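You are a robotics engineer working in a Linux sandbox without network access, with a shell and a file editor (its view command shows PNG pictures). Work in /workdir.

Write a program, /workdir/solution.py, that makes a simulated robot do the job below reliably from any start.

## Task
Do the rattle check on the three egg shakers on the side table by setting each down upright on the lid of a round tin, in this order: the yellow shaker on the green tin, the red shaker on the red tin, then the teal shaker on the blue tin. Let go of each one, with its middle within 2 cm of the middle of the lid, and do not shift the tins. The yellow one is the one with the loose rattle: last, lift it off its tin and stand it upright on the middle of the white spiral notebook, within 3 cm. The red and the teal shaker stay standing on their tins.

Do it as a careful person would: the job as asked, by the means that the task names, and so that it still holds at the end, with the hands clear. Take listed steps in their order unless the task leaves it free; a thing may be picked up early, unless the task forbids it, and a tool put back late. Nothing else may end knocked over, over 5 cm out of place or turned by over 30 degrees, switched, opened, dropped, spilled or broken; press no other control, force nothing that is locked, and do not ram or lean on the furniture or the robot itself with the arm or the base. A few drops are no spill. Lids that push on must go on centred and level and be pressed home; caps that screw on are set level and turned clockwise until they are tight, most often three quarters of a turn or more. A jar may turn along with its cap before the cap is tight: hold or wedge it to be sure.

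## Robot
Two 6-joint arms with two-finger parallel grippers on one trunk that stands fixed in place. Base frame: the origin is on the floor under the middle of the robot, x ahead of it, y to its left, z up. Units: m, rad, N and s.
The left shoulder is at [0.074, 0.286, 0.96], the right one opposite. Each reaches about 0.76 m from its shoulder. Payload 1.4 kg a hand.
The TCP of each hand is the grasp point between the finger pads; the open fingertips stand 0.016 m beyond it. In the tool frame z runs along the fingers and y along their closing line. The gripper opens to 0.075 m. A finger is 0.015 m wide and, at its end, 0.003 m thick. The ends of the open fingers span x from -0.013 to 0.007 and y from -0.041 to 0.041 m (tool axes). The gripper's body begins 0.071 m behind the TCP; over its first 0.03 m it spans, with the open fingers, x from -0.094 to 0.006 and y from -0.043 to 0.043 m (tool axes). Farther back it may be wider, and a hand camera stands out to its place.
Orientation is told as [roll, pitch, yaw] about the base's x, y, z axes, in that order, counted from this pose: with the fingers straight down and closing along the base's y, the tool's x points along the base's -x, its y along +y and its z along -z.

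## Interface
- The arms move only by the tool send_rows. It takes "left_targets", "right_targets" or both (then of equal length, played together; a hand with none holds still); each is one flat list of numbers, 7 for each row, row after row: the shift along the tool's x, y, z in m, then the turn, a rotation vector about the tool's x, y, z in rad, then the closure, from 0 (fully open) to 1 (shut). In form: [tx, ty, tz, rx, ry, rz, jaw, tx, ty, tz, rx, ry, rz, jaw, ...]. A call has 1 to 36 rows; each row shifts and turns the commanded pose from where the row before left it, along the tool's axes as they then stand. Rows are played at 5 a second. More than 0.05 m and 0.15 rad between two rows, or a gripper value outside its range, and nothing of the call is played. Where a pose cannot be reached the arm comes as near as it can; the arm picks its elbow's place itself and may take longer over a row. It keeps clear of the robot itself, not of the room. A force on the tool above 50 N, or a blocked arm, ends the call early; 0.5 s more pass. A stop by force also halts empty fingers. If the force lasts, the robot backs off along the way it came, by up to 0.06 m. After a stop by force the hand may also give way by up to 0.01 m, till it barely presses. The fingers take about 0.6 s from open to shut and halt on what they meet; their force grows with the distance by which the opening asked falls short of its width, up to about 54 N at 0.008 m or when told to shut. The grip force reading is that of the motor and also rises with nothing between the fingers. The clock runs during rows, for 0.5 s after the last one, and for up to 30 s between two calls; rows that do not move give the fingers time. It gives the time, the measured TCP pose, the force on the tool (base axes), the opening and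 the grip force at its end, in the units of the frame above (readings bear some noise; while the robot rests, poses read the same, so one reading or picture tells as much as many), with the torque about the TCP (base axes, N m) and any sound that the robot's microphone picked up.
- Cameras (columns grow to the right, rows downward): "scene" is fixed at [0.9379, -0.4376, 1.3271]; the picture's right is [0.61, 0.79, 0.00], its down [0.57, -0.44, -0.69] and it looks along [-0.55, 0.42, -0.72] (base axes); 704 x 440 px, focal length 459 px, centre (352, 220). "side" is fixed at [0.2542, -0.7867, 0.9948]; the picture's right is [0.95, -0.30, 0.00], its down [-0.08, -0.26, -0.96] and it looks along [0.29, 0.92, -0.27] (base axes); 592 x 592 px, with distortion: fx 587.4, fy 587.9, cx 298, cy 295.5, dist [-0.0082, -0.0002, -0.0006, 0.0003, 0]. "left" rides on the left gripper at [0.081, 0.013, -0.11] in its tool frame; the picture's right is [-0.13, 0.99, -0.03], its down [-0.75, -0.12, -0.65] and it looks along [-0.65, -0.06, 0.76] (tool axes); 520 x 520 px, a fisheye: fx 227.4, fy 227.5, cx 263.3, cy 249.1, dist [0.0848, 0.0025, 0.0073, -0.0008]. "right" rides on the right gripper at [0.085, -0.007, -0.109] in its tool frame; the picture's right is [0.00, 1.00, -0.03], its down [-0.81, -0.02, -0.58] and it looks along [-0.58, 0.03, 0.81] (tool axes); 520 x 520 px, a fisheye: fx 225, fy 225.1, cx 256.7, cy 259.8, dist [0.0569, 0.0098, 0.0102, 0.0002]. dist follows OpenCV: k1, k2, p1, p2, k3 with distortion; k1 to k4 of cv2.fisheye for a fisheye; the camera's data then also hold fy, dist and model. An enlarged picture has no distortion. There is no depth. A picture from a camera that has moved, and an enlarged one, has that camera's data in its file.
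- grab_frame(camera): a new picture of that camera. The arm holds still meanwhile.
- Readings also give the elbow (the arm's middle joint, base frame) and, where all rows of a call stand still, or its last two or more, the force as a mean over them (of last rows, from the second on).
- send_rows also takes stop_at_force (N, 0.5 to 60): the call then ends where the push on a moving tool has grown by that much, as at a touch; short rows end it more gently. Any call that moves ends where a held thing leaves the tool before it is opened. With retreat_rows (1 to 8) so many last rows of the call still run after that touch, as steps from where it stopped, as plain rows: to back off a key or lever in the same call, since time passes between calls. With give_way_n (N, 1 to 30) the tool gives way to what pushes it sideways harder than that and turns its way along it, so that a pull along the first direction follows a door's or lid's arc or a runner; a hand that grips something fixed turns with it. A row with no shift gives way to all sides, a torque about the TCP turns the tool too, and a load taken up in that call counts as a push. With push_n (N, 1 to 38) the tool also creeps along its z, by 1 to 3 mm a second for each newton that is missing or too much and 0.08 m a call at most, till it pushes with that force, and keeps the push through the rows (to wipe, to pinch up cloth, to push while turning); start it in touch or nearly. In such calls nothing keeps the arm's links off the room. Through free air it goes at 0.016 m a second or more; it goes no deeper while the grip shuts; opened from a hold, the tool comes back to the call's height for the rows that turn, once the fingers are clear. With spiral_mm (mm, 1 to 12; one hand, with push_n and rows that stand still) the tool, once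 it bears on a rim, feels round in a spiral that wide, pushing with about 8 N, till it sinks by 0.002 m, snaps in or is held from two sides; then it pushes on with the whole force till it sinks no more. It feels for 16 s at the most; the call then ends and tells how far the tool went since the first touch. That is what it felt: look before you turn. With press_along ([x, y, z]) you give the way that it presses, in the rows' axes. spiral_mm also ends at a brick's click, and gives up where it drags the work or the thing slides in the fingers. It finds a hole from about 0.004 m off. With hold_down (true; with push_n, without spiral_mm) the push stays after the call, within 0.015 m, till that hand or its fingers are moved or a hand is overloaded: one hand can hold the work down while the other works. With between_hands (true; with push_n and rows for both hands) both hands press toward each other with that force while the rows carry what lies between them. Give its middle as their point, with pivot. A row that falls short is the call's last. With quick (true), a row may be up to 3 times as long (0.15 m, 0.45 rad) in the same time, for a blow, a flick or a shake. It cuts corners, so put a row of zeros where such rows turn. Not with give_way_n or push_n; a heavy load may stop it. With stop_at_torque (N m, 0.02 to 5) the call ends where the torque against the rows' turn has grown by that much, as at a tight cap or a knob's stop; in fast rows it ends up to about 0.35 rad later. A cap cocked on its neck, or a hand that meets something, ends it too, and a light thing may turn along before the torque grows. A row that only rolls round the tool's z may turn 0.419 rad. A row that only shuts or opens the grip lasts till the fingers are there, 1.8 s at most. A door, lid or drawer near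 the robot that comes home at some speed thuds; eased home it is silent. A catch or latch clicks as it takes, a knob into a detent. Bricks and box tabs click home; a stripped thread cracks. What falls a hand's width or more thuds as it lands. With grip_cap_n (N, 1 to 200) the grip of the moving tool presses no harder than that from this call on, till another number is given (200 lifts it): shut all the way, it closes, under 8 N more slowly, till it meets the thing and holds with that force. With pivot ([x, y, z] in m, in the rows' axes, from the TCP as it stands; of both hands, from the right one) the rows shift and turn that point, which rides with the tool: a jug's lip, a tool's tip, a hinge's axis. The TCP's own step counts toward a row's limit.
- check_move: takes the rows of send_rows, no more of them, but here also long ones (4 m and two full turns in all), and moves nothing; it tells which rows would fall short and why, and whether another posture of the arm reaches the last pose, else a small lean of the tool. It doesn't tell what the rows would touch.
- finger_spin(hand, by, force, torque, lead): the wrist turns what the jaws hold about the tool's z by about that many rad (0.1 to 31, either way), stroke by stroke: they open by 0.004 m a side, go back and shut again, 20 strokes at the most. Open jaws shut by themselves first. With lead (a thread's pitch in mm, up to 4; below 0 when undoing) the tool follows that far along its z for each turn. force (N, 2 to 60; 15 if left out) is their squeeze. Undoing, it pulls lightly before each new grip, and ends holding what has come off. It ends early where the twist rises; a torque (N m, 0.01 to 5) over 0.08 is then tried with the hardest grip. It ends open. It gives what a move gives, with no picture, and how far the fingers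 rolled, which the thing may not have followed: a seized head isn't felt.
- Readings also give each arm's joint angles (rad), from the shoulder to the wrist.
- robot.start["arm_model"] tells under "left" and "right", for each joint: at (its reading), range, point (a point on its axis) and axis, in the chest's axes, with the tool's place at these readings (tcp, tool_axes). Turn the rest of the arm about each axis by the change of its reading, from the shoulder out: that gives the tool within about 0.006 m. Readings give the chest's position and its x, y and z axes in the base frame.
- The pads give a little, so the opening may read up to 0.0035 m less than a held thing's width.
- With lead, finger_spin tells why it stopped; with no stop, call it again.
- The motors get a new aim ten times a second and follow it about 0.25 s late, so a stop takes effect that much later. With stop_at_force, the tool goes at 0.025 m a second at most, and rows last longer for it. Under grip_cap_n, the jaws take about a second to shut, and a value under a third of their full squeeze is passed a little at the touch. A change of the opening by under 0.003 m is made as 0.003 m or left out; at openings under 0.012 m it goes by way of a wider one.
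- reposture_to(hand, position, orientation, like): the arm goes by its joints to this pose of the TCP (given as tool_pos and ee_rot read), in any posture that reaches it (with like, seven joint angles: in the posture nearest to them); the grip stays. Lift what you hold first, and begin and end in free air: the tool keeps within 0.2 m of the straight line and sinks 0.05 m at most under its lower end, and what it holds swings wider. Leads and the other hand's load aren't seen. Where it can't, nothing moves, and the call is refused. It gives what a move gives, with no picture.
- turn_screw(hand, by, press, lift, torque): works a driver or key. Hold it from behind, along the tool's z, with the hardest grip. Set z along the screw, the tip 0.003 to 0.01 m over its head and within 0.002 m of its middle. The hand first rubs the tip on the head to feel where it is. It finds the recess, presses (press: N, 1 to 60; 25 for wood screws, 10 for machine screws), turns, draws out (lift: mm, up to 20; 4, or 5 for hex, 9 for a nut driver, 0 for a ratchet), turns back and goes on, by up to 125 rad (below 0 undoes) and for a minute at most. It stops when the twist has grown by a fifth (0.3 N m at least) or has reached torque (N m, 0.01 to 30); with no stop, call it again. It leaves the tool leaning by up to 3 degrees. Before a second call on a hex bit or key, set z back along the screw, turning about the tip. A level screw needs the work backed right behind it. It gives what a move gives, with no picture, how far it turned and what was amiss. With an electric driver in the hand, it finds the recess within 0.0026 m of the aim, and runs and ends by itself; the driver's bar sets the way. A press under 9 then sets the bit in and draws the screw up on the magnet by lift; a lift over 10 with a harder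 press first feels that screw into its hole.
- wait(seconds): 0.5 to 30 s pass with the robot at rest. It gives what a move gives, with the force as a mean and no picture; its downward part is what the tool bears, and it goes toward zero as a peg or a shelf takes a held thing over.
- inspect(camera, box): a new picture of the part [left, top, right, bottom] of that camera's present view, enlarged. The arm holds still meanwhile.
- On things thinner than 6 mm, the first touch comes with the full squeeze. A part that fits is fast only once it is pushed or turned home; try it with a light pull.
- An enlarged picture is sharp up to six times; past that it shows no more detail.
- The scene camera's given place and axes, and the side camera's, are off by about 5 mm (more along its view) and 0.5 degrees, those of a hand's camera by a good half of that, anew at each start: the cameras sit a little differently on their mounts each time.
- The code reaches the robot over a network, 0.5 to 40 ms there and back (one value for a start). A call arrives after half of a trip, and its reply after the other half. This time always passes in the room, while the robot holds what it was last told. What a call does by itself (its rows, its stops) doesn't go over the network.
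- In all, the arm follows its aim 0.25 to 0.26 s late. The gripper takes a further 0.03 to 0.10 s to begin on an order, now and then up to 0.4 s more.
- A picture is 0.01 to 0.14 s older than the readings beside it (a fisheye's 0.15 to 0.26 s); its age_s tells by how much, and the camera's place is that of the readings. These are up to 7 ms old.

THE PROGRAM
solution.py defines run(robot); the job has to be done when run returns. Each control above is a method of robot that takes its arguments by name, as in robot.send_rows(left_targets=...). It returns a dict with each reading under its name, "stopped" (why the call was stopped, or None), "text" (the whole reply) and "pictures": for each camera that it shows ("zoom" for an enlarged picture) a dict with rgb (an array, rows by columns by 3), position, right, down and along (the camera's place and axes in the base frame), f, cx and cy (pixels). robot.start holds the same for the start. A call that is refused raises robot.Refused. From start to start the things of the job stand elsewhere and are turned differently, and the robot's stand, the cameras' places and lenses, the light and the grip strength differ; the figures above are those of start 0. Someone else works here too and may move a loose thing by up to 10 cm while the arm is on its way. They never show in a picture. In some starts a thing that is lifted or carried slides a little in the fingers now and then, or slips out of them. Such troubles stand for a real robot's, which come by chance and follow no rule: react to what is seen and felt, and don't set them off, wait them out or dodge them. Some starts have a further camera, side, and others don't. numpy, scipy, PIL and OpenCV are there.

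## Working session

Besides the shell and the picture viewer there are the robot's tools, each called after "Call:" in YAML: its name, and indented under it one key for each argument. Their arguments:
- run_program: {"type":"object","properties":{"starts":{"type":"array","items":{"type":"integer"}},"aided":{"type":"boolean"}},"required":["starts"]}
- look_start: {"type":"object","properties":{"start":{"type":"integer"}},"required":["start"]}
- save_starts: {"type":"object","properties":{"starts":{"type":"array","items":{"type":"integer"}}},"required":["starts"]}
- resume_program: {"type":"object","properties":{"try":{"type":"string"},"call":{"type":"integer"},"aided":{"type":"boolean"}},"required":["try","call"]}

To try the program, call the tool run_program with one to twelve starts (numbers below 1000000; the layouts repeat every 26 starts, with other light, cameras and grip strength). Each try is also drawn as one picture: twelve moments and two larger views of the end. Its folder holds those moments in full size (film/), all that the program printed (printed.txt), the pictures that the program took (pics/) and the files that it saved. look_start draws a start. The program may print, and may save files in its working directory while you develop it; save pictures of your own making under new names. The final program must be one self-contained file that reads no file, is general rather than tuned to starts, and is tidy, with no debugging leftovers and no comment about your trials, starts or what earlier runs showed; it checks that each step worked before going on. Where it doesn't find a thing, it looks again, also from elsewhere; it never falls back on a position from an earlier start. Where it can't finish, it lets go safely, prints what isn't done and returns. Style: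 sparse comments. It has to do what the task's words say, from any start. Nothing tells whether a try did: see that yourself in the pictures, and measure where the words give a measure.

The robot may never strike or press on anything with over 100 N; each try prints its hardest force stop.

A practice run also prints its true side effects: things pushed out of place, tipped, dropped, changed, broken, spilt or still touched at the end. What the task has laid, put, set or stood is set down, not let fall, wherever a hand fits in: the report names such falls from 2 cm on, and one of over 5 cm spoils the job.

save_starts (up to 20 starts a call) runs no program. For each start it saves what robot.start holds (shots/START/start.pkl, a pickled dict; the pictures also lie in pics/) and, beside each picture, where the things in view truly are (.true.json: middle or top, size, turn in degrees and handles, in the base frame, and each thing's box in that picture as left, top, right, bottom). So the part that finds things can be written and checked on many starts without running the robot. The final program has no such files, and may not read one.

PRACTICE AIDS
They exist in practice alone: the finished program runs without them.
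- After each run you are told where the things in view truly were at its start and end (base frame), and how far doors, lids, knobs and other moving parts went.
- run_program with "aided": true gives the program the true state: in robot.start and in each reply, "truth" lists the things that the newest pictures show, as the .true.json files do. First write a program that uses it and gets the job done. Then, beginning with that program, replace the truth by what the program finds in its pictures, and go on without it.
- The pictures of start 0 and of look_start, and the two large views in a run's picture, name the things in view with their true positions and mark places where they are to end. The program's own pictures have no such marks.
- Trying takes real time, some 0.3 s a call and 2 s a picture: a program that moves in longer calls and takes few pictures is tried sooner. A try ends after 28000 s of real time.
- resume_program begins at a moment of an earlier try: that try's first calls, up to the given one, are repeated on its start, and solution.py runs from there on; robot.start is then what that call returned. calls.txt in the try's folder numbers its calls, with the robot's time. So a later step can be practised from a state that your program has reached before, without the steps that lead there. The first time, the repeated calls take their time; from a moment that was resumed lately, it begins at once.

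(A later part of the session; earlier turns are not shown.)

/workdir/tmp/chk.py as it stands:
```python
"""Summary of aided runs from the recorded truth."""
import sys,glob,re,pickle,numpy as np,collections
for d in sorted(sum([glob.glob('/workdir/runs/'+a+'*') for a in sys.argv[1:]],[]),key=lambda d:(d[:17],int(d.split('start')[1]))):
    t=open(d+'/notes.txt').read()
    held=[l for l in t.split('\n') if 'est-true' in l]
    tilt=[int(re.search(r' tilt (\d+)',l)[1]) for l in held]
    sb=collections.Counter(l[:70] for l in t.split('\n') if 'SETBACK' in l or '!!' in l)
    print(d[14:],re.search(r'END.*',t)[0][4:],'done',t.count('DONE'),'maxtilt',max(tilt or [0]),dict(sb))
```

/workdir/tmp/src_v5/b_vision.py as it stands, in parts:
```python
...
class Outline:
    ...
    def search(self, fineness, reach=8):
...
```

Call:
run_program:
  starts: [5,7,3,6]
  aided: true

```text
start 5: the program ran to its end; ended at 313 s after 206 calls; force stops 0; side effects: none; picture: runs/015_start5/film.png
truly, at the start (base frame, m): egg shaker middle [0.478, -0.082, 0.588], turned -46.0 degrees; flux tin middle [0.561, -0.023, 0.572], turned -53.0 degrees; egg shaker middle [0.574, -0.16, 0.588], turned -28.0 degrees; tip cleaner tin middle [0.649, -0.073, 0.572], turned -53.0 degrees; egg shaker middle [0.523, 0.176, 0.588], turned -40.0 degrees; fader grease tin middle [0.626, 0.086, 0.572], turned -55.0 degrees; spiral notebook middle [0.408, 0.047, 0.567], turned -40.0 degrees
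truly, at the end (base frame, m): egg shaker middle [0.41, 0.046, 0.6], turned -26.0 degrees; flux tin middle [0.562, -0.022, 0.572], turned -53.0 degrees; egg shaker middle [0.65, -0.072, 0.609], turned -23.0 degrees; tip cleaner tin middle [0.651, -0.072, 0.572], turned -54.0 degrees; egg shaker middle [0.631, 0.082, 0.609], turned -6.0 degrees; fader grease tin middle [0.633, 0.081, 0.572], turned -55.0 degrees; spiral notebook middle [0.408, 0.047, 0.567], turned -40.0 degrees
truly, parts that move: booth microphone plug latch turns from 0 (shut) to 11 (open) degrees: -0 at the start, -0 to -0 on the way, -0 at the end

start 7: the program ran to its end; ended at 185 s after 105 calls; force stops 0; side effects: shaker red tipped; shaker red was dropped, not set down; picture: runs/015_start7/film.png
truly, at the start (base frame, m): egg shaker middle [0.528, -0.088, 0.636], turned -32.0 degrees; flux tin middle [0.593, 0.006, 0.619], turned -58.0 degrees; egg shaker middle [0.611, -0.186, 0.636], turned -46.0 degrees; tip cleaner tin middle [0.694, -0.093, 0.619], turned -39.0 degrees; egg shaker middle [0.569, 0.196, 0.636], turned -42.0 degrees; fader grease tin middle [0.677, 0.111, 0.619], turned -42.0 degrees; spiral notebook middle [0.44, 0.063, 0.614], turned -38.0 degrees
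truly, at the end (base frame, m): egg shaker middle [0.592, 0.005, 0.659], turned -27.0 degrees; flux tin middle [0.593, 0.006, 0.619], turned -58.0 degrees; egg shaker middle [0.763, -0.265, 0.631], turned -66.0 degrees; tip cleaner tin middle [0.695, -0.092, 0.619], turned -39.0 degrees; egg shaker middle [0.569, 0.196, 0.636], turned -42.0 degrees; fader grease tin middle [0.677, 0.111, 0.619], turned -42.0 degrees; spiral notebook middle [0.44, 0.063, 0.614], turned -38.0 degrees; booth microphone plug middle [0.808, -0.216, 0.635], turned -63.0 degrees; booth microphone cable middle [0.932, -0.359, 0.789]; earbud case middle [0.897, -0.103, 0.615], turned -42.0 degrees
Stopped: there is no safe way to bring the red shaker to the red tin
Not done: the red shaker on the red tin
Not done: the teal shaker on the blue tin
Not done: the yellow shaker on the notebook

start 3: the program ran to its end; ended at 204 s after 169 calls; force stops 0; side effects: none; picture: runs/015_start3/film.png
truly, at the start (base frame, m): egg shaker middle [0.446, -0.037, 0.657], turned -64.0 degrees; flux tin middle [0.543, 0.066, 0.639], turned -54.0 degrees; egg shaker middle [0.529, -0.113, 0.657], turned -62.0 degrees; tip cleaner tin middle [0.646, -0.035, 0.639], turned -46.0 degrees; egg shaker middle [0.526, 0.266, 0.657], turned -47.0 degrees; fader grease tin middle [0.625, 0.162, 0.639], turned -53.0 degrees; spiral notebook middle [0.371, 0.133, 0.633], turned -46.0 degrees
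truly, at the end (base frame, m): egg shaker middle [0.368, 0.138, 0.67], turned -45.0 degrees; flux tin middle [0.556, 0.056, 0.639], turned -61.0 degrees; egg shaker middle [0.646, -0.034, 0.68], turned -56.0 degrees; tip cleaner tin middle [0.646, -0.035, 0.639], turned -46.0 degrees; egg shaker middle [0.624, 0.162, 0.68], turned -56.0 degrees; fader grease tin middle [0.625, 0.162, 0.639], turned -53.0 degrees; spiral notebook middle [0.371, 0.133, 0.633], turned -46.0 degrees
truly, parts that move: booth microphone plug latch turns from 0 (shut) to 11 (open) degrees: -0 at the start, -0 to -0 on the way, -0 at the end

start 6: the program ran to its end; ended at 138 s after 104 calls; force stops 0; side effects: egg shaker was let fall 3 cm into its place; picture: runs/015_start6/film.png
truly, at the start (base frame, m): egg shaker middle [0.307, -0.097, 0.637], turned -51.0 degrees; flux tin middle [0.409, -0.107, 0.619], turned 160.0 degrees; egg shaker middle [0.297, -0.334, 0.637], turned 75.0 degrees; tip cleaner tin middle [0.361, -0.226, 0.619], turned 119.0 degrees; egg shaker middle [0.523, 0.071, 0.637], turned 150.0 degrees; fader grease tin middle [0.495, -0.16, 0.619], turned 105.0 degrees; spiral notebook middle [0.339, 0.089, 0.614], turned -96.0 degrees; earbud case middle [0.496, -0.377, 0.615], turned -95.0 degrees; booth microphone cable middle [0.313, -0.61, 0.75]; booth microphone plug latch middle [0.23, -0.442, 0.629], turned to -0.0 degrees (shut 0.0, open 11.0); booth microphone plug middle [0.221, -0.443, 0.617], turned -71.0 degrees
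truly, at the end (base frame, m): egg shaker middle [0.347, 0.074, 0.649], turned 2.0 degrees; flux tin middle [0.409, -0.108, 0.619], turned 160.0 degrees; egg shaker middle [0.36, -0.226, 0.66], turned 151.0 degrees; tip cleaner tin middle [0.362, -0.225, 0.619], turned 119.0 degrees; egg shaker middle [0.494, -0.161, 0.66], turned 110.0 degrees; fader grease tin middle [0.498, -0.159, 0.619], turned 106.0 degrees; spiral notebook middle [0.339, 0.089, 0.614], turned -96.0 degrees
truly, parts that move: booth microphone plug latch turns from 0 (shut) to 11 (open) degrees: -0 at the start, -0 to -0 on the way, -0 at the end
```

```bash
cd /workdir && python3 tmp/chk.py 015; for s in 5 7 3 6; do echo == $s; grep -E "SETBACK|axis|found|PLAN|plans|!!|DONE" runs/015_start$s/notes.txt | cut -c1-180; done
```

```text
015_start3 time 204.4 calls 168 cpu 33 done 4 maxtilt 2 {'   !! cut short test drop [] [ 0.0117 -0.0114  0.0157]': 1, 'SETBACK the arm was stopped': 1, 'SETBACK the notebook is out of reach with this grip': 1}
015_start5 time 313.4 calls 205 cpu 96 done 4 maxtilt 101 {'   !! cut short test drop [] [-0.0297  0.0292  0.0054]': 1, 'SETBACK the teal shaker has left the fingers': 1, 'SETBACK the teal shaker is no longer as it was': 1}
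015_start6 time 137.6 calls 103 cpu 23 done 4 maxtilt 1 {'   !! cut short test drop [] [0.009  0.0021 0.0281]': 1, 'SETBACK the yellow shaker has left the fingers': 1}
015_start7 time 185.3 calls 104 cpu 108 done 1 maxtilt 1 {'SETBACK the yellow shaker is no longer as it was': 1, '   !! cut short test drop [] [-0.0238 -0.0314  0.0059]': 1, 'SETBACK the red shaker has left the fingers': 1, 'SETBACK the hand does not settle on the red shaker': 1}
== 5
   plans [np.float64(0.2)]
PLAN yellow shaker green tin None [0. 0. 1.] right tilt 32 place tilt 32 [-5.   0.  -0.9]
DONE ('yellow shaker', 'green tin')
   plans [np.float64(0.3)]
PLAN red shaker red tin None [0. 0. 1.] right tilt 40 place tilt 40 [-5.7  0.  -0.4]
DONE ('red shaker', 'red tin')
   plans [np.float64(0.2)]
PLAN teal shaker blue tin None [0. 0. 1.] left tilt 34 place tilt 34 [-5.2  0.  -0.8]
   !! cut short test drop [] [-0.0297  0.0292  0.0054]
SETBACK the teal shaker has left the fingers
   axis teal shaker 2 tilt 99 heading 12 fit 0.82 flipped 0.53 upright 0.30
  [70 t87.9] found rs?,ts,ys,rt,gt?,bt,nn z134 off [-3.  1.  1.] dh3.5 sc 0.949 0.957 | egg [0.619, 0.15, 0.581] tilt 99 est tilt 99 on table err [-1.4 -3.1  2.8] up -7.0
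   plans [np.float64(36.1), np.float64(45.4)]
PLAN teal shaker table [ 0.4749 -0.0909] [-0.  -1.  -0.2] left tilt 45 place tilt 45 [-0.   0.  13.8]
   axis teal shaker 3 tilt 99 heading 12 fit 0.77 flipped 0.53 upright 0.30
   axis teal shaker 4 tilt 99 heading 12 fit 0.73 flipped 0.54 upright 0.29
   axis teal shaker 5 tilt 99 heading 12 fit 0.71 flipped 0.56 upright 0.27
   axis teal shaker 6 tilt 99 heading 12 fit 0.69 flipped 0.57 upright 0.26
   axis teal shaker 7 tilt 99 heading 12 fit 0.67 flipped 0.59 upright 0.26
   axis teal shaker 8 tilt 99 heading 12 fit 0.67 flipped 0.60 upright 0.24
   axis teal shaker 1 tilt 78 heading 102 fit 0.69 flipped 0.63 upright 0.16
   axis teal shaker 2 tilt 78 heading 96 fit 0.72 flipped 0.64 upright 0.23
   axis teal shaker 5 tilt 78 heading 96 fit 0.63 flipped 0.61 upright 0.38
  [103 t151.3] found ts,rs,ys,gt?,rt,bt,nn z136 off [0. 4. 1.] dh2.8 sc 0.949 0.960 | egg [0.477, -0.082, 0.581] tilt 99 est tilt 78 on table err [-2.1  1.8  5.1] up -7.0
   plans [np.float64(14.5)]
PLAN teal shaker table [0.5249 0.1691] [0. 0. 1.] left tilt 48 place tilt 27 [5.4 0.  4.5]
   axis teal shaker 6 tilt 78 heading 96 fit 0.62 flipped 0.60 upright 0.40
   axis teal shaker 7 tilt 78 heading 96 fit 0.61 flipped 0.61 upright 0.41
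   axis teal shaker 8 tilt 99 heading -84 fit 0.62 flipped 0.62 upright 0.38
SETBACK the teal shaker is no longer as it was
   axis teal shaker 11 tilt 99 heading -84 fit 0.65 flipped 0.60 upright 0.39
  [113 t178.1] found rs?,ts,rt,ys,gt?,bt,nn z137 off [-2.  4.  1.] dh2.7 sc 0.950 0.960 | egg [0.477, -0.082, 0.581] tilt 99 est tilt 99 on table err [-1.4 -4.   2.8] up -7.0
   plans [np.float64(20.0)]
PLAN teal shaker table [ 0.4749 -0.0909] [0. 0. 1.] right tilt 39 place tilt 51 [-2.5  0.   6.6]
   axis teal shaker 12 tilt 99 heading -84 fit 0.67 flipped 0.59 upright 0.39
   axis teal shaker 13 tilt 99 heading -84 fit 0.68 flipped 0.58 upright 0.39
   axis teal shaker 14 tilt 99 heading -84 fit 0.69 flipped 0.58 upright 0.38
   axis teal shaker 15 tilt 99 heading -84 fit 0.70 flipped 0.56 upright 0.38
   axis teal shaker 16 tilt 99 heading -84 fit 0.71 flipped 0.55 upright 0.37
   axis teal shaker 3 tilt 0 heading 0 fit 0.82 flipped 0.00 upright 0.82
  [141 t233.3] found rs,ts,ys,rt,gt?,bt,nn z142 off [ 2. -7. -4.] dh2.4 sc 0.952 0.961 | egg [0.476, -0.089, 0.588] tilt 0 est tilt 0 on table err [-1.9 -2.4  2. ] up -0.0
   plans [np.float64(0.2)]
PLAN teal shaker blue tin None [0. 0. 1.] left tilt 36 place tilt 36 [-5.4  0.  -0.7]
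DONE ('teal shaker', 'blue tin')
   plans [np.float64(0.9)]
PLAN yellow shaker notebook None [0. 0. 1.] right tilt 30 place tilt 30 [-4.9  0.  -1. ]
DONE ('yellow shaker', 'notebook')
== 7
   plans [np.float64(0.1)]
PLAN yellow shaker green tin None [0. 0. 1.] right tilt 34 place tilt 34 [-5.4  0.  -1.1]
SETBACK the yellow shaker is no longer as it was
   axis yellow shaker 2 tilt 0 heading 0 fit 0.81 flipped 0.00 upright 0.81
  [6 t8.3] found ys,rs,ts,bt,rt,gt,nn z136 off [ -3.  -8. -13.] dh-1.1 sc 1.021 1.031 | egg [0.581, -0.098, 0.636] tilt 0 est tilt 0 on table err [-2.8  0.9 -0.6] up -1.0
   plans [np.float64(0.0)]
PLAN yellow shaker green tin None [0. 0. 1.] right tilt 32 place tilt 32 [-5.3  0.  -1.3]
DONE ('yellow shaker', 'green tin')
   plans [np.float64(0.3)]
PLAN red shaker red tin None [0. 0. 1.] right tilt 46 place tilt 46 [-6.5  0.  -0.3]
   !! cut short test drop [] [-0.0238 -0.0314  0.0059]
SETBACK the red shaker has left the fingers
   axis red shaker 1 tilt 78 heading 6 fit 0.78 flipped 0.66 upright 0.36
  [51 t66.6] found ts,ys,rs,gt?,rt,bt,nn z130 off [ -3.  -5. -17.] dh-2.2 sc 1.030 1.039 | egg [0.763, -0.265, 0.631] tilt 78 est tilt 78 on table err [-3.2  0.6 -1. ] up -6.0
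   plans [np.float64(54.2), np.float64(59.7)]
PLAN red shaker table [ 0.5151 -0.0844] [ 0.5 -0.9 -0.2] right tilt 56 place tilt 33 [-2.2  0.  13.7]
   axis red shaker 2 tilt 78 heading 6 fit 0.76 flipped 0.59 upright 0.41
   axis red shaker 3 tilt 78 heading 12 fit 0.75 flipped 0.59 upright 0.38
   axis red shaker 4 tilt 78 heading 12 fit 0.72 flipped 0.60 upright 0.36
   axis red shaker 5 tilt 78 heading 12 fit 0.71 flipped 0.56 upright 0.35
   axis red shaker 6 tilt 78 heading 12 fit 0.71 flipped 0.58 upright 0.35
   axis red shaker 7 tilt 78 heading 12 fit 0.72 flipped 0.60 upright 0.34
   axis red shaker 8 tilt 78 heading 12 fit 0.73 flipped 0.63 upright 0.33
   axis red shaker 9 tilt 78 heading 12 fit 0.73 flipped 0.64 upright 0.33
   axis red shaker 10 tilt 78 heading 12 fit 0.73 flipped 0.65 upright 0.33
   axis red shaker 11 tilt 78 heading 12 fit 0.73 flipped 0.66 upright 0.32
   axis red shaker 12 tilt 78 heading 12 fit 0.73 flipped 0.66 upright 0.33
   axis red shaker 13 tilt 78 heading 12 fit 0.74 flipped 0.67 upright 0.33
   axis red shaker 14 tilt 78 heading 12 fit 0.73 flipped 0.67 upright 0.32
   axis red shaker 15 tilt 78 heading 12 fit 0.73 flipped 0.67 upright 0.32
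   axis red shaker 16 tilt 78 heading 12 fit 0.73 flipped 0.67 upright 0.32
   axis red shaker 17 tilt 78 heading 12 fit 0.71 flipped 0.68 upright 0.32
   axis red shaker 18 tilt 78 heading 12 fit 0.71 flipped 0.68 upright 0.32
   axis red shaker 19 tilt 78 heading 12 fit 0.71 flipped 0.68 upright 0.32
   axis red shaker 20 tilt 78 heading 12 fit 0.72 flipped 0.68 upright 0.32
   axis red shaker 21 tilt 78 heading 12 fit 0.72 flipped 0.68 upright 0.31
   axis red shaker 22 tilt 78 heading 12 fit 0.71 flipped 0.68 upright 0.31
   axis red shaker 23 tilt 78 heading 12 fit 0.71 flipped 0.69 upright 0.31
   axis red shaker 24 tilt 78 heading 12 fit 0.71 flipped 0.69 upright 0.31
   axis red shaker 25 tilt 78 heading 12 fit 0.71 flipped 0.69 upright 0.31
SETBACK the hand does not settle on the red shaker
   axis red shaker 26 tilt 78 heading 12 fit 0.72 flipped 0.68 upright 0.32
  [104 t185.3] found rs,ts,ys,rt,bt,nn z143 off [ -5.  -1. -23.] dh-4.5 sc 1.032 1.042 | egg [0.763, -0.265, 0.631] tilt 78 est tilt 78 on table err [ 3.9 -0.7 -4.1] up -6.0
   plans []
== 3
   plans [np.float64(0.0)]
PLAN yellow shaker green tin None [0. 0. 1.] right tilt 32 place tilt 32 [-5.4  0.  -1.4]
DONE ('yellow shaker', 'green tin')
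   plans [np.float64(0.1)]
PLAN red shaker red tin None [0. 0. 1.] right tilt 42 place tilt 42 [-6.3  0.  -0.8]
DONE ('red shaker', 'red tin')
   plans [np.float64(0.0)]
PLAN teal shaker blue tin None [0. 0. 1.] left tilt 32 place tilt 32 [-5.4  0.  -1.4]
DONE ('teal shaker', 'blue tin')
   plans [np.float64(0.3)]
PLAN yellow shaker notebook None [0. 0. 1.] right tilt 32 place tilt 32 [-5.4  0.  -1.5]
   !! cut short test drop [] [ 0.0117 -0.0114  0.0157]
SETBACK the arm was stopped
   axis yellow shaker 2 tilt 0 heading 0 fit 0.91 flipped 0.00 upright 0.91
  [106 t129.9] found ts,rs?,bt?,ys,rt,nn z139 off [-2. -6. -7.] dh-0.8 sc 1.055 1.066 | egg [0.545, 0.069, 0.68] tilt 0 est tilt 0 on green tin err [-1.4 -3.6 -0.8] up 23.0
   plans [np.float64(0.3)]
PLAN yellow shaker notebook None [0. 0. 1.] right tilt 32 place tilt 32 [-5.4  0.  -1.5]
SETBACK the notebook is out of reach with this grip
   axis yellow shaker 2 tilt 0 heading 0 fit 0.91 flipped 0.00 upright 0.91
  [138 t164.0] found rs?,bt?,gt,ts,ys,rt,nn z151 off [-3. -6. -6.] dh-0.2 sc 1.055 1.067 | egg [0.545, 0.071, 0.68] tilt 0 est tilt 0 on green tin err [-0.7 -3.1 -0.2] up 23.0
   plans [np.float64(0.3)]
PLAN yellow shaker notebook None [0. 0. 1.] left tilt 30 place tilt 30 [-5.2  0.  -1.6]
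DONE ('yellow shaker', 'notebook')
== 6
   plans [np.float64(0.0)]
PLAN yellow shaker green tin None [0. 0. 1.] left tilt 30 place tilt 30 [-5.2  0.  -1.5]
DONE ('yellow shaker', 'green tin')
   plans [np.float64(0.4)]
PLAN red shaker red tin None [0. 0. 1.] right tilt 16 place tilt 16 [-3.8  0.  -2.1]
DONE ('red shaker', 'red tin')
   plans [np.float64(0.1)]
PLAN teal shaker blue tin None [0. 0. 1.] right tilt 32 place tilt 32 [-5.4  0.  -1.4]
DONE ('teal shaker', 'blue tin')
   plans [np.float64(0.4)]
PLAN yellow shaker notebook None [0. 0. 1.] right tilt 30 place tilt 30 [-5.2  0.  -1.5]
   !! cut short test drop [] [0.009  0.0021 0.0281]
SETBACK the yellow shaker has left the fingers
   axis yellow shaker 2 tilt 0 heading 0 fit 0.61 flipped 0.00 upright 0.61
  [99 t130.1] found gt?,ys,ts,rt,nn z134 off [3. 1. 6.] dh1.6 sc 1.040 1.048 | egg [0.347, 0.074, 0.649] tilt 0 est tilt 0 on notebook err [4.7 1.9 2.3] up 12.0
DONE ('yellow shaker', 'notebook')
```

```bash
cd /workdir && awk '/DONE \(.teal/{f=1} f' runs/015_start3/notes.txt | cut -c1-230 | grep -v "sink gap" | head -120
```

```text
DONE ('teal shaker', 'blue tin')
   plans [np.float64(0.3)]
PLAN yellow shaker notebook None [0. 0. 1.] right tilt 32 place tilt 32 [-5.4  0.  -1.5]
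  park left [0.3386 0.3279 0.9999]
   route 0.2 [array([0.611, 0.16 , 0.13 ]), array([0.339, 0.328, 0.374]), array([0.339, 0.328, 0.374])]
   route 0.2 [array([ 0.393, -0.158,  0.29 ]), array([0.54 , 0.061, 0.139]), array([0.54 , 0.061, 0.139])]
  [81 t100.9] look rs?,ts,gt?,ys,bt?,rt z142 off [ 1. -8. -7.] dh-1.6 sc 1.056 1.066 | egg [0.544, 0.066, 0.68] tilt 0 up 23.0
   take lack [47.8  2.2 79.8] deg [-0.5 -0.2  0.6]
  [83 t102.6] look rs,ts,gt?,ys,rt z113 off [ 0. -8. -6.] dh-1.5 sc 1.056 1.066 | egg [0.544, 0.066, 0.68] tilt 0 up 23.0
   take lack [34.9 -0.6 54.1] deg [-0.2  0.1  0.3]
  [85 t104.3] look ts?,rs,ys,rt,gt? z84 off [ 1. -8. -6.] dh-1.4 sc 1.056 1.066 | egg [0.544, 0.066, 0.68] tilt 0 up 23.0
   take lack [19.3 -0.5 29.4] deg [0.1 0.2 0. ]
  [87 t105.9] look ys,rs,gt?,rt z58 off [ 1. -9. -6.] dh-1.3 sc 1.055 1.066 | egg [0.544, 0.066, 0.68] tilt 0 up 23.0
   take lack [3.6 0.5 8.6] deg [ 0.3 -0.1 -0. ]
  [89 t107.2] look ys,rs,rt?,gt? z48 off [ 1. -9. -6.] dh-1.2 sc 1.055 1.066 | egg [0.544, 0.066, 0.68] tilt 0 up 23.0
   take lack [-0.3  0.2 -0.4] deg [ 0.3 -0.  -0. ]
   held 0.75 0.5 [-8.3 -0.  -6. ] 0.0455
  [91 t110.7] look rs,rt,gt? z44 off [ 0. -9. -6.] dh-1.2 sc 1.055 1.066 | egg [0.544, 0.065, 0.681] tilt 0 up 24.0 est-true [-1.2 -2.2 -1.6] esttilt 0
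   route 1.9 [array([0.54 , 0.061, 0.075]), array([0.364, 0.132, 0.075]), array([0.364, 0.132, 0.051])]
   !! cut short test drop [] [ 0.0117 -0.0114  0.0157]
SETBACK the arm was stopped
   route 1.7 [array([0.375, 0.121, 0.066]), array([0.54 , 0.061, 0.062]), array([0.54 , 0.061, 0.062])]
   held 0.26 0.03 [-14.4  -6.2 -14.2] 0.0381
   held 0.3 -0.05 [-14.8  -7.3 -25.6] 0.0381
   held 0.3 0.13 [10.9 -6.1  5.2] 0.0381
   held 0.31 -0.11 [-25.1  -3.8 -27.7] 0.0381
   held 0.73 0.75 [ 7.4 -1.2 24.2] 0.0381
  [94 t119.9] look rs,rt z79 off [-0. -6. -7.] dh-1.2 sc 1.055 1.066 | egg [0.551, 0.085, 0.68] tilt 2 up 23.0 est-true [-2.4 -5.9  0.6] esttilt 2
   lower lack [ -6.2 -16.5  -1.4] deg [-1.6  1.4 -0.7]
   misfit right green tin 122 False False
   held 0.75 0.77 [ 6.4 -1.2 24.5] 0.0381
  [96 t121.6] look rs,rt z79 off [-1. -6. -7.] dh-1.2 sc 1.055 1.066 | egg [0.547, 0.072, 0.68] tilt 1 up 23.0 est-true [-2.8 -5.4  1.1] esttilt 2
   lower lack [-1.5 -3.9 -2. ] deg [-1.3  0.8 -0.3]
   held 0.72 0.74 [ 6.2 -1.1 24.6] 0.0381
  [101 t125.8] look rs,rt z79 off [-2. -6. -6.] dh-1.2 sc 1.055 1.066 | egg [0.544, 0.069, 0.68] tilt 1 up 23.0 est-true [-2.4 -5.5  1.1] esttilt 2
   down [ 1.2 -0.8 -2. ] offset [ 0.  0. -0.]
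  [103 t127.6] look rs,ys,rt z78 off [-2. -6. -7.] dh-1.1 sc 1.055 1.066 | egg [0.545, 0.069, 0.68] tilt 0 up 23.0
   axis yellow shaker 2 tilt 0 heading 0 fit 0.91 flipped 0.00 upright 0.91
   misfit scene green tin 112 False False
   misfit scene blue tin 106 False False
   book scene 0.76 [0.3746 0.1251]
   book right 0.61 [0.3646 0.1321]
  [106 t129.9] all ts,rs?,bt?,ys,rt,nn z139 off [-2. -6. -7.] dh-0.8 sc 1.055 1.066 | egg [0.545, 0.069, 0.68] tilt 0 up 23.0
  [106 t129.9] found ts,rs?,bt?,ys,rt,nn z139 off [-2. -6. -7.] dh-0.8 sc 1.055 1.066 | egg [0.545, 0.069, 0.68] tilt 0 est tilt 0 on green tin err [-1.4 -3.6 -0.8] up 23.0
   plans [np.float64(0.3)]
PLAN yellow shaker notebook None [0. 0. 1.] right tilt 32 place tilt 32 [-5.4  0.  -1.5]
   route 0.2 [array([0.528, 0.054, 0.139]), array([0.54 , 0.063, 0.139]), array([0.54 , 0.063, 0.139])]
  [108 t136.3] look rs?,ts,rt,ys,bt? z157 off [-1. -7. -6.] dh-0.8 sc 1.055 1.066 | egg [0.545, 0.069, 0.68] tilt 0 up 23.0
   take lack [62.6 -0.7 88.7] deg [-1.6  1.7 -0.4]
  [110 t138.1] look rs?,bt?,ts,ys,rt z129 off [ 0. -7. -5.] dh-0.8 sc 1.055 1.067 | egg [0.545, 0.069, 0.68] tilt 0 up 23.0
   take lack [43.2  0.2 67.3] deg [-0.3  0.1 -0.1]
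  [112 t140.0] look rs,ts,ys,rt z95 off [-0. -8. -7.] dh-0.6 sc 1.054 1.066 | egg [0.545, 0.069, 0.68] tilt 0 up 23.0
   take lack [26.  -0.8 38.6] deg [0.3 0.1 0.2]
   misfit right green tin 103 False False
  [114 t141.7] look ys,rs,rt? z64 off [ 0. -8. -7.] dh-0.5 sc 1.054 1.066 | egg [0.545, 0.069, 0.68] tilt 0 up 23.0
   take lack [ 6.5 -0.5 13.6] deg [ 0.5 -0.3  0.3]
  [116 t142.8] look ys,rs,rt z59 off [-1. -7. -7.] dh-0.5 sc 1.054 1.066 | egg [0.545, 0.069, 0.68] tilt 0 up 23.0
   take lack [ 5.2 -1.4  8.2] deg [ 0.1 -0.3  0.1]
  [118 t144.2] look ys,rs,rt z53 off [-1. -7. -6.] dh-0.6 sc 1.054 1.066 | egg [0.545, 0.069, 0.68] tilt 0 up 23.0
   take lack [ 4.5 -1.   1.8] deg [-0.4  0.2  0. ]
   misfit right green tin 95 False False
  [120 t145.3] look ys,rs,rt z50 off [-1. -6. -6.] dh-0.6 sc 1.054 1.066 | egg [0.545, 0.069, 0.68] tilt 0 up 23.0
   take lack [ 2.4 -0.6  0.1] deg [-0.5  0.2  0. ]
   misfit right green tin 66 False False
   held 0.8 0.45 [-10.3  -0.2  -5.9] 0.0455
  [122 t148.8] look rs,rt z42 off [-1. -7. -6.] dh-0.6 sc 1.054 1.066 | egg [0.544, 0.068, 0.68] tilt 0 up 23.0 est-true [-1.  -2.5 -1. ] esttilt 0
SETBACK the notebook is out of reach with this grip
   route 1.9 [array([0.538, 0.062, 0.075]), array([0.54 , 0.061, 0.075]), array([0.54 , 0.061, 0.06 ])]
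   misfit right green tin 68 True False
   held 0.75 0.61 [-9.7 -0.4 -6.7] 0.0455
  [124 t151.4] look rs,rt,gt z76 off [-1. -6. -5.] dh-0.5 sc 1.054 1.066 | egg [0.547, 0.077, 0.714] tilt 1 up 57.0 est-true [-1.4 -3.8 -0.2] esttilt 1
   lower lack [ -3.   -8.1 -34.1] deg [-1.   0.9  0. ]
   held 0.7 0.64 [-10.1  -0.3  -6.5] 0.0455
  [126 t153.0] look rs,rt?,gt z52 off [-2. -7. -6.] dh-0.5 sc 1.054 1.066 | egg [0.544, 0.07, 0.691] tilt 0 up 34.0 est-true [-1.  -3.3 -1.3] esttilt 0
   lower lack [ -0.1  -1.1 -10.2] deg [-0.1  0.2 -0.2]
   held 0.75 0.48 [-9.6 -0.5 -7. ] 0.0455
  [132 t158.2] look rs,rt,gt z42 off [-1. -7. -6.] dh-0.5 sc 1.054 1.065 | egg [0.545, 0.072, 0.68] tilt 0 up 23.0 est-true [-0.8 -4.9 -0.5] esttilt 0
   down [-1.2 -1.6  0. ] offset [ 0.  0. -0.]
  [134 t159.9] look rs,ys,rt,gt z42 off [-1. -7. -6.] dh-0.5 sc 1.054 1.065 | egg [0.545, 0.071, 0.68] tilt 0 up 23.0
   axis yellow shaker 2 tilt 0 heading 0 fit 0.91 flipped 0.00 upright 0.91
   book scene 0.72 [0.3734 0.123 ]
   book right 0.67 [0.3719 0.1262]
  [138 t164.0] all rs?,bt?,gt,ts,ys,rt,nn z151 off [-3. -6. -6.] dh-0.2 sc 1.055 1.067 | egg [0.545, 0.071, 0.68] tilt 0 up 23.0
  [138 t164.0] found rs?,bt?,gt,ts,ys,rt,nn z151 off [-3. -6. -6.] dh-0.2 sc 1.055 1.067 | egg [0.545, 0.071, 0.68] tilt 0 est tilt 0 on green tin err [-0.7 -3.1 -0.2] up 23.0
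   plans [np.float64(0.3)]
PLAN yellow shaker notebook None [0. 0. 1.] left tilt 30 place tilt 30 [-5.2  0.  -1.6]
  park right [ 0.3759 -0.1275  0.9199]
   route 0.2 [array([0.536, 0.061, 0.151]), array([ 0.376, -0.128,  0.293]), array([ 0.376, -0.128,  0.293])]
   route 0.2 [array([0.338, 0.327, 0.369]), array([0.541, 0.07 , 0.139]), array([0.541, 0.07 , 0.139])]
  [141 t176.1] look rs?,ts,ys,rt,bt? z145 off [ 0.  1. -3.] dh-0.4 sc 1.055 1.067 | egg [0.545, 0.071, 0.68] tilt 0 up 23.0
   take lack [49.4 -2.1 82.3] deg [ 0.1  0.4 -0.3]
  [143 t178.0] look ts?,rs,ys,bt?,rt z117 off [ 1.  1. -3.] dh-0.5 sc 1.056 1.068 | egg [0.545, 0.071, 0.68] tilt 0 up 23.0
   take lack [36.1 -0.2 57.2] deg [ 0.   0.2 -0.2]
  [145 t179.7] look ts,rs,ys,bt? z89 off [ 2.  1. -3.] dh-0.2 sc 1.055 1.068 | egg [0.545, 0.071, 0.68] tilt 0 up 23.0
   take lack [22.5 -0.  33.2] deg [ 0.   0.7 -0.2]
  [147 t181.4] look rs?,gt?,ts,ys,bt? z57 off [ 1.  1. -2.] dh-0.4 sc 1.055 1.068 | egg [0.545, 0.071, 0.68] tilt 0 up 23.0
   take lack [-0.5  0.4  8.9] deg [-0.5 -0.7 -0.1]
  [149 t182.8] look ts?,gt?,ys?,bt? z49 off [ 0.  1. -2.] dh-0.3 sc 1.055 1.067 | egg [0.545, 0.071, 0.68] tilt 0 up 23.0
   take lack [-0.7 -0.1  0.3] deg [-0.5 -0.6 -0.2]
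   held 0.76 0.3 [-1.9 -0.1 -3.5] 0.0455
  [151 t186.4] look ts?,gt?,bt? z50 off [ 0. -0. -2.] dh-0.3 sc 1.055 1.067 | egg [0.545, 0.071, 0.68] tilt 0 up 23.0 est-true [-2.2 -3.4  0.3] esttilt 1
   route 1.9 [array([0.543, 0.068, 0.075]), array([0.369, 0.133, 0.075]), array([0.369, 0.133, 0.056])]
   held 0.69 0.46 [-3.6 -0.1 -1.9] 0.0455
  [153 t190.5] look ts?,rs z57 off [ 0.  1. -1.] dh-0.4 sc 1.055 1.067 | egg [0.37, 0.136, 0.689] tilt 1 up 32.0 est-true [-1.  -2.6 -1.9] esttilt 0
   book scene 0.59 [0.3731 0.1333]
   book left 0.73 [0.3671 0.1313]
  [155 t190.5] all ts,rs,rt,bt?,gt,nn z57 off [ 1.  1. -1.] dh-0.3 sc 1.055 1.068 | egg [0.37, 0.136, 0.689] tilt 1 up 32.0 est-true [-0.6 -2.6 -1.9] esttilt 0
   lower lack [ -0.3  -0.4 -18. ] deg [-0.4 -0.2 -0. ]
   held 0.69 0.34 [-2.  -0.1 -2.9] 0.0455
  [161 t197.6] look rs z39 off [ 1.  1. -1.] dh-0.3 sc 1.055 1.068 | egg [0.368, 0.137, 0.67] tilt 1 up 13.0 est-true [-2.1 -1.6 -1. ] esttilt 1
   down [ 3.6 -2.5  0.3] offset [ 0. -0. -0.]
  [163 t199.3] look ys,rs z39 off [ 0.  1. -1.] dh-0.4 sc 1.055 1.068 | egg [0.368, 0.138, 0.67] tilt 0 up 13.0
  [165 t202.1] look ts?,rs,ys,bt,rt?,gt z142 off [ 0.  1. -0.] dh-0.3 sc 1.054 1.066 | egg [0.368, 0.138, 0.67] tilt 0 up 13.0
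DONE ('yellow shaker', 'notebook')
   book scene 0.59 [0.3741 0.1238]
   book left 1.0 [0.3722 0.1278]
  [168 t204.4] all rs,ts,rt,ys,bt?,gt,nn z220 off [-1. -1. -0.] dh-0.2 sc 1.054 1.067 | egg [0.368, 0.138, 0.67] tilt 0 up 13.0
END time 204.4 calls 168 cpu 33
```

```bash
cd /workdir && cat tmp/calls.py; python3 tmp/calls.py 015_start3 112 123
```

```text
import pickle,sys,numpy as np
np.set_printoptions(precision=4,suppress=True,linewidth=250)
s,c=pickle.load(open(f'runs/{sys.argv[1]}/rec.pkl','rb'))
for i in range(int(sys.argv[2]),int(sys.argv[3])):
    n,kw,r=c[i-1]
    print(i,n,{k:(v if not k.endswith('targets') else len(v)//7) for k,v in kw.items()})
    if n=='send_rows':
        side=[k for k in kw if k.endswith('targets')][0].split('_')[0]
        print('    ',r['time'],r['stopped'],{k[len(side)+1:]:r[k] for k in r if k.startswith(side) and 'elbow' not in k})
        ex=[l for l in r['text'].split('\n') if not l.startswith(('left','right','time','chest'))]
        print('    ',ex)
112 grab_frame {'camera': 'right'}
113 send_rows {'right_targets': 5}
     141.7 None {'tool_pos': [0.5384, 0.0704, 0.697], 'ee_rot': [0.007, -0.56, 0.628], 'wrist_force': [-6.0, -4.8, 2.8], 'ft_torque': [0.0, 0.04, 0.03], 'gripper_width': 0.0749, 'gripper_force': 0.0, 'joint angles': [0.66, 1.368, 0.0, 0.806, 0.407, 1.581, 0.028], "joints allow a turn about the tool's z of": [2.094, -2.094]}
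     []
114 grab_frame {'camera': 'right'}
115 send_rows {'right_targets': 2}
     142.8 None {'tool_pos': [0.5399, 0.0707, 0.6916], 'ee_rot': [0.014, -0.566, 0.626], 'wrist_force': [-5.3, -3.7, 1.7], 'ft_torque': [-0.03, 0.04, -0.03], 'gripper_width': 0.0749, 'gripper_force': 0.0, 'joint angles': [0.656, 1.386, 0.0, 0.794, 0.398, 1.573, 0.026], "joints allow a turn about the tool's z of": [2.094, -2.094]}
     []
116 grab_frame {'camera': 'right'}
117 send_rows {'right_targets': 3}
     144.2 None {'tool_pos': [0.5426, 0.0725, 0.6853], 'ee_rot': [0.016, -0.578, 0.625], 'wrist_force': [-1.4, 0.4, 1.7], 'ft_torque': [-0.02, 0.02, -0.07], 'gripper_width': 0.0749, 'gripper_force': 0.1, 'joint angles': [0.656, 1.407, 0.0, 0.782, 0.375, 1.573, 0.026], "joints allow a turn about the tool's z of": [2.094, -2.094]}
     []
118 grab_frame {'camera': 'right'}
119 send_rows {'right_targets': 2}
     145.3 None {'tool_pos': [0.5424, 0.0716, 0.6827], 'ee_rot': [0.016, -0.58, 0.625], 'wrist_force': [0.5, 0.6, 1.7], 'ft_torque': [-0.04, 0.0, -0.04], 'gripper_width': 0.0749, 'gripper_force': 0.1, 'joint angles': [0.654, 1.407, 0.0, 0.791, 0.363, 1.573, 0.024], "joints allow a turn about the tool's z of": [2.094, -2.094]}
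     []
120 grab_frame {'camera': 'right'}
121 send_rows {'right_targets': 4, 'grip_cap_n': 18}
     148.8 None {'tool_pos': [0.5397, 0.0689, 0.6747], 'ee_rot': [0.012, -0.576, 0.632], 'wrist_force': [1.7, 2.2, 0.4], 'mean force': [-0.27, 0.31, 0.84], 'ft_torque': [-0.02, 0.04, 0.0], 'gripper_width': 0.0455, 'gripper_force': 14.7, 'joint angles': [0.654, 1.41, 0.0, 0.817, 0.339, 1.569, 0.017], "joints allow a turn about the tool's z of": [2.094, -2.094]}
     []
122 grab_frame {'camera': 'right'}
```

```bash
cd /workdir && cat > tmp/gripdrop.py <<'E'
import sys,glob,re,numpy as np
for d in sorted(sum([glob.glob('/workdir/runs/'+a+'*') for a in sys.argv[1:]],[])):
    L=open(d+'/notes.txt').read().split('\n')
    out=[]
    for i,l in enumerate(L):
        if 'take lack' in l:
            j=i+1
            while 'misfit' in L[j] or 'axis' in L[j]: j+=1
            if 'held' in L[j]:
                k=j
                while ' look ' not in L[k] and k<len(L)-1: k+=1
                try: out.append((int(re.search(r' z(\d+)',L[k])[1])-int(re.search(r' z(\d+)',L[i-1])[1]),re.search(r'\[.*\]',L[j])[0]))
                except Exception as e: pass
    print(d[14:],out)
E
python3 tmp/gripdrop.py 012 013 015 | cut -c1-220
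```

```text
012_start11 [(-1, '[ 0.1  0.2 -3. ]'), (3, '[ 0.5  0.1 -2.1]'), (0, '[1.6 0.3 0. ]'), (-1, '[-0.3 -0.  -0.6]')]
012_start12 [(-1, '[-4.5 -0.2 -0.3]'), (1, '[ 2.5 -0.3  3.9]'), (-1, '[-3.9 -0.5 -1.4]'), (-4, '[-5.5 -0.3 -4.1]'), (-2, '[-1.3 -0.3 -2.6]')]
012_start21 [(0, '[-1.8  0.6 -0.7]'), (0, '[ 1.  -0.2 -3. ]'), (0, '[-1.6 -0.  -0.9]'), (0, '[-4.  -0.2 -2.2]')]
012_start22 [(0, '[-0.9 -0.1  0.1]'), (1, '[ 1.  -0.  -1.4]'), (0, '[ 0.  -0.2  3.9]'), (-1, '[-2.   0.  -0.7]')]
012_start23 [(0, '[-2.3  0.  -1.2]'), (2, '[0.6 0.2 6.6]'), (1, '[ 0.6 -0.5  4.6]'), (-2, '[-5.6 -0.1 -4.5]')]
012_start24 [(-1, '[ 1.1 -0.3 -1.3]'), (0, '[ 0.5 -0.1 -0.5]'), (0, '[ 1.7  0.2 -2.3]'), (-6, '[ 5.3  0.1 -2.9]'), (-1, '[3.  0.1 5.6]'), (0, '[-2.9  0.1 -1.1]'), (0, '[-1.5  0.1 -2.2]')]
012_start25 [(0, '[-1.5  0.3 -1.6]'), (3, '[ 1.   0.4 -1.8]'), (1, '[-1.6  0.1  0.2]')]
013_start10 [(-1, '[-3.7 -0.  -2.2]'), (0, '[-2.3  0.5 -3.3]'), (0, '[-1.5  0.5  5.1]'), (0, '[-3.2 -0.2 -1.9]')]
013_start12 [(-2, '[-4.8 -0.2 -1.6]'), (2, '[ 2.1 -0.3  5.1]'), (1, '[-1.6 -0.  -3.3]'), (2, '[-1.2 -0.3 -1.8]')]
013_start24 [(0, '[-0.5 -0.2 -1.8]'), (0, '[-4.6 -0.2 -1.3]'), (-1, '[-2.7  0.2 -3.4]'), (2, '[-1.5  0.1 -1.5]')]
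013_start25 [(0, '[-2.7  0.3 -3. ]'), (-2, '[-5.6  0.4 -3.4]'), (1, '[-0.9 -0.2 -3.7]'), (-4, '[-3.7  0.1 -5. ]')]
015_start3 [(-1, '[-4.  -0.6 -2.4]'), (-1, '[-5.4 -0.1 -2.4]'), (0, '[-4.6  0.1 -1.7]'), (-4, '[-8.3 -0.  -6. ]'), (-8, '[-10.3  -0.2  -5.9]'), (1, '[-1.9 -0.1 -3.5]')]
015_start5 [(0, '[-3.9  0.3 -2.1]'), (0, '[-2.9  0.2 -2.4]'), (1, '[-3.   0.1 -0.8]'), (0, '[-3.  -4.6 20.2]'), (-1, '[-1.5  0.3  5.8]'), (-1, '[-2.4  0.2 -2.8]'), (0, '[-1.6  0.2 -4.3]')]
015_start6 [(0, '[-2.7  0.2 -1.3]'), (0, '[-2.6  0.2 -3. ]'), (-2, '[-5.2 -0.1 -4.9]'), (1, '[-2.5  0.1 -3.3]')]
015_start7 [(0, '[-4.7  0.1 -2.9]'), (2, '[-3.9  0.3 -2.2]')]
```

```bash
cd /workdir && awk '/test drop/{f=1} f' runs/015_start7/notes.txt | cut -c1-200 | grep -v "sink gap" | grep -v axis | head -70
```

```text
   !! cut short test drop [] [-0.0238 -0.0314  0.0059]
SETBACK the red shaker has left the fingers
   misfit right red shaker 228 True False
   book scene 0.71 [0.4355 0.0654]
   book side 0.66 [0.4335 0.0654]
   book right 0.0 None
  [51 t66.6] all ts,ys,rs,gt?,rt,bt,nn z130 off [ -3.  -5. -17.] dh-2.2 sc 1.030 1.039 | egg [0.592, 0.005, 0.659] tilt 0 up 22.0
  [51 t66.6] found ts,ys,rs,gt?,rt,bt,nn z130 off [ -3.  -5. -17.] dh-2.2 sc 1.030 1.039 | egg [0.763, -0.265, 0.631] tilt 78 est tilt 78 on table err [-3.2  0.6 -1. ] up -6.0
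   plans [np.float64(54.2), np.float64(59.7)]
PLAN red shaker table [ 0.5151 -0.0844] [ 0.5 -0.9 -0.2] right tilt 56 place tilt 33 [-2.2  0.  13.7]
   route 6.4 [array([ 0.664, -0.125,  0.13 ]), array([ 0.747, -0.263,  0.12 ]), array([ 0.747, -0.263,  0.12 ])]
  [53 t79.8] look rs z117 off [ -2.   2. -22.] dh-2.6 sc 1.031 1.040 | egg [0.763, -0.265, 0.631] tilt 78 up -6.0
   take lack [69.8 10.3 54. ] deg [-0.3 -0.6 -0.8]
  [55 t84.4] look rs z89 off [ -4.   2. -22.] dh-2.7 sc 1.031 1.040 | egg [0.763, -0.265, 0.631] tilt 78 up -6.0
   take lack [46.7 17.1 34.5] deg [-0.9 -0.2  5.7]
  [57 t89.1] look rt?,rs z59 off [ -9.   2. -22.] dh-3.6 sc 1.032 1.042 | egg [0.763, -0.265, 0.631] tilt 78 up -6.0
   take lack [18.8  6.7 23.6] deg [-0.8 -0.5  1.8]
  [59 t93.5] look rs z40 off [-12.   2. -23.] dh-4.1 sc 1.033 1.042 | egg [0.763, -0.265, 0.631] tilt 78 up -6.0
   take lack [7.6 2.  8.7] deg [-0.7  0.7  0.8]
  [61 t98.0] look rs z24 off [-13.   3. -25.] dh-4.1 sc 1.033 1.042 | egg [0.763, -0.265, 0.631] tilt 78 up -6.0
   take lack [-8.  -2.1  4.7] deg [-0.5  0.7  0.3]
  [63 t102.0] look rs z29 off [-14.   3. -24.] dh-4.1 sc 1.033 1.042 | egg [0.763, -0.265, 0.631] tilt 78 up -6.0
   take lack [-4.4 -1.   6.8] deg [-0.5  0.5  0.4]
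  [65 t106.2] look rs z29 off [-14.   3. -24.] dh-4.1 sc 1.033 1.042 | egg [0.763, -0.265, 0.631] tilt 78 up -6.0
   take lack [-4.4 -0.9  7.1] deg [-0.5  0.5  0.4]
  [67 t110.4] look rs z25 off [-14.   3. -25.] dh-4.1 sc 1.033 1.042 | egg [0.763, -0.265, 0.631] tilt 78 up -6.0
   take lack [-8.4 -0.9  6.7] deg [-0.4  0.2  0.4]
  [69 t114.6] look rs z25 off [-14.   3. -25.] dh-4.1 sc 1.033 1.042 | egg [0.763, -0.265, 0.631] tilt 78 up -6.0
   take lack [-9.6 -1.2  7. ] deg [-0.4  0.1  0.4]
  [71 t119.0] look rs z25 off [-15.   3. -25.] dh-4.1 sc 1.033 1.042 | egg [0.763, -0.265, 0.631] tilt 78 up -6.0
   take lack [-9.9 -1.2  7.4] deg [-0.4 -0.3  0.4]
  [73 t123.4] look rs z25 off [-15.   3. -26.] dh-4.1 sc 1.033 1.042 | egg [0.763, -0.265, 0.631] tilt 78 up -6.0
   take lack [-10.2  -1.3   7.7] deg [-0.4 -0.3  0.4]
  [75 t128.0] look rs z25 off [-15.   2. -26.] dh-4.1 sc 1.033 1.042 | egg [0.763, -0.265, 0.631] tilt 78 up -6.0
   take lack [-10.3  -1.3   7.8] deg [-0.4 -0.3  0.4]
  [77 t132.4] look rs z25 off [-15.   2. -26.] dh-4.1 sc 1.033 1.042 | egg [0.763, -0.265, 0.631] tilt 78 up -6.0
   take lack [-10.5  -1.3   8.5] deg [-0.3 -0.8  0.4]
  [79 t136.7] look rs z35 off [-14.   2. -25.] dh-4.1 sc 1.032 1.042 | egg [0.763, -0.265, 0.631] tilt 78 up -6.0
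   take lack [-0.2  1.9 10.9] deg [-0.3 -0.5  0.4]
  [81 t140.9] look rs z25 off [-15.   1. -26.] dh-4.1 sc 1.032 1.042 | egg [0.763, -0.265, 0.631] tilt 78 up -6.0
   take lack [-11.1  -1.4   9.2] deg [-0.3 -1.   0.4]
  [83 t145.0] look rs z27 off [-15.   2. -25.] dh-4.1 sc 1.032 1.042 | egg [0.763, -0.265, 0.631] tilt 78 up -6.0
   take lack [-8.4 -0.6  9.7] deg [-0.3 -1.   0.4]
  [85 t148.9] look rs z29 off [-15.   1. -26.] dh-4.1 sc 1.032 1.042 | egg [0.763, -0.265, 0.631] tilt 78 up -6.0
   take lack [-7.5 -0.3 10.4] deg [-0.3 -1.1  0.4]
  [87 t153.2] look rs z29 off [-14.   1. -25.] dh-4.1 sc 1.032 1.042 | egg [0.763, -0.265, 0.631] tilt 78 up -6.0
   take lack [-6.5  0.  10.4] deg [-0.3 -1.   0.4]
  [89 t157.3] look rs z34 off [-14.   1. -25.] dh-4.1 sc 1.032 1.042 | egg [0.763, -0.265, 0.631] tilt 78 up -6.0
   take lack [-1.8  1.4 10.8] deg [-0.3 -0.6  0.4]
  [91 t161.4] look rs z34 off [-14.   1. -25.] dh-4.1 sc 1.032 1.042 | egg [0.763, -0.265, 0.631] tilt 78 up -6.0
   take lack [-1.6  1.5 10.9] deg [-0.3 -0.6  0.4]
  [93 t165.5] look rs z34 off [-14.  -0. -25.] dh-4.1 sc 1.032 1.042 | egg [0.763, -0.265, 0.631] tilt 78 up -6.0
   take lack [-1.3  1.4 10.7] deg [-0.3 -0.5  0.4]
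  [95 t169.7] look rs z34 off [-14.  -0. -25.] dh-4.1 sc 1.032 1.042 | egg [0.763, -0.265, 0.631] tilt 78 up -6.0
   take lack [-1.2  1.5 10.7] deg [-0.3 -0.5  0.4]
  [97 t174.1] look rs z34 off [-14.  -0. -25.] dh-4.1 sc 1.032 1.042 | egg [0.763, -0.265, 0.631] tilt 78 up -6.0
   take lack [-1.3  1.5 10.7] deg [-0.3 -0.5  0.4]
  [99 t178.3] look rs z34 off [-14.  -0. -25.] dh-4.1 sc 1.032 1.042 | egg [0.763, -0.265, 0.631] tilt 78 up -6.0
   take lack [-1.5  1.5 10.3] deg [-0.3 -0.3  0.4]
SETBACK the hand does not settle on the red shaker
   misfit side green tin 87 False False
   book scene 1.0 [0.4383 0.0687]
   book side 0.71 [0.4385 0.0684]
   book right 0.0 None
  [104 t185.3] all rs,ts,ys,rt,bt,nn z143 off [ -5.  -1. -23.] dh-4.5 sc 1.032 1.042 | egg [0.763, -0.265, 0.631] tilt 78 up -6.0
  [104 t185.3] found rs,ts,ys,rt,bt,nn z143 off [ -5.  -1. -23.] dh-4.5 sc 1.032 1.042 | egg [0.763, -0.265, 0.631] tilt 78 est tilt 78 on table err [ 3.9 -0.7 -4.1] up -6.0
   plans []
END time 185.3 calls 104 cpu 108
```

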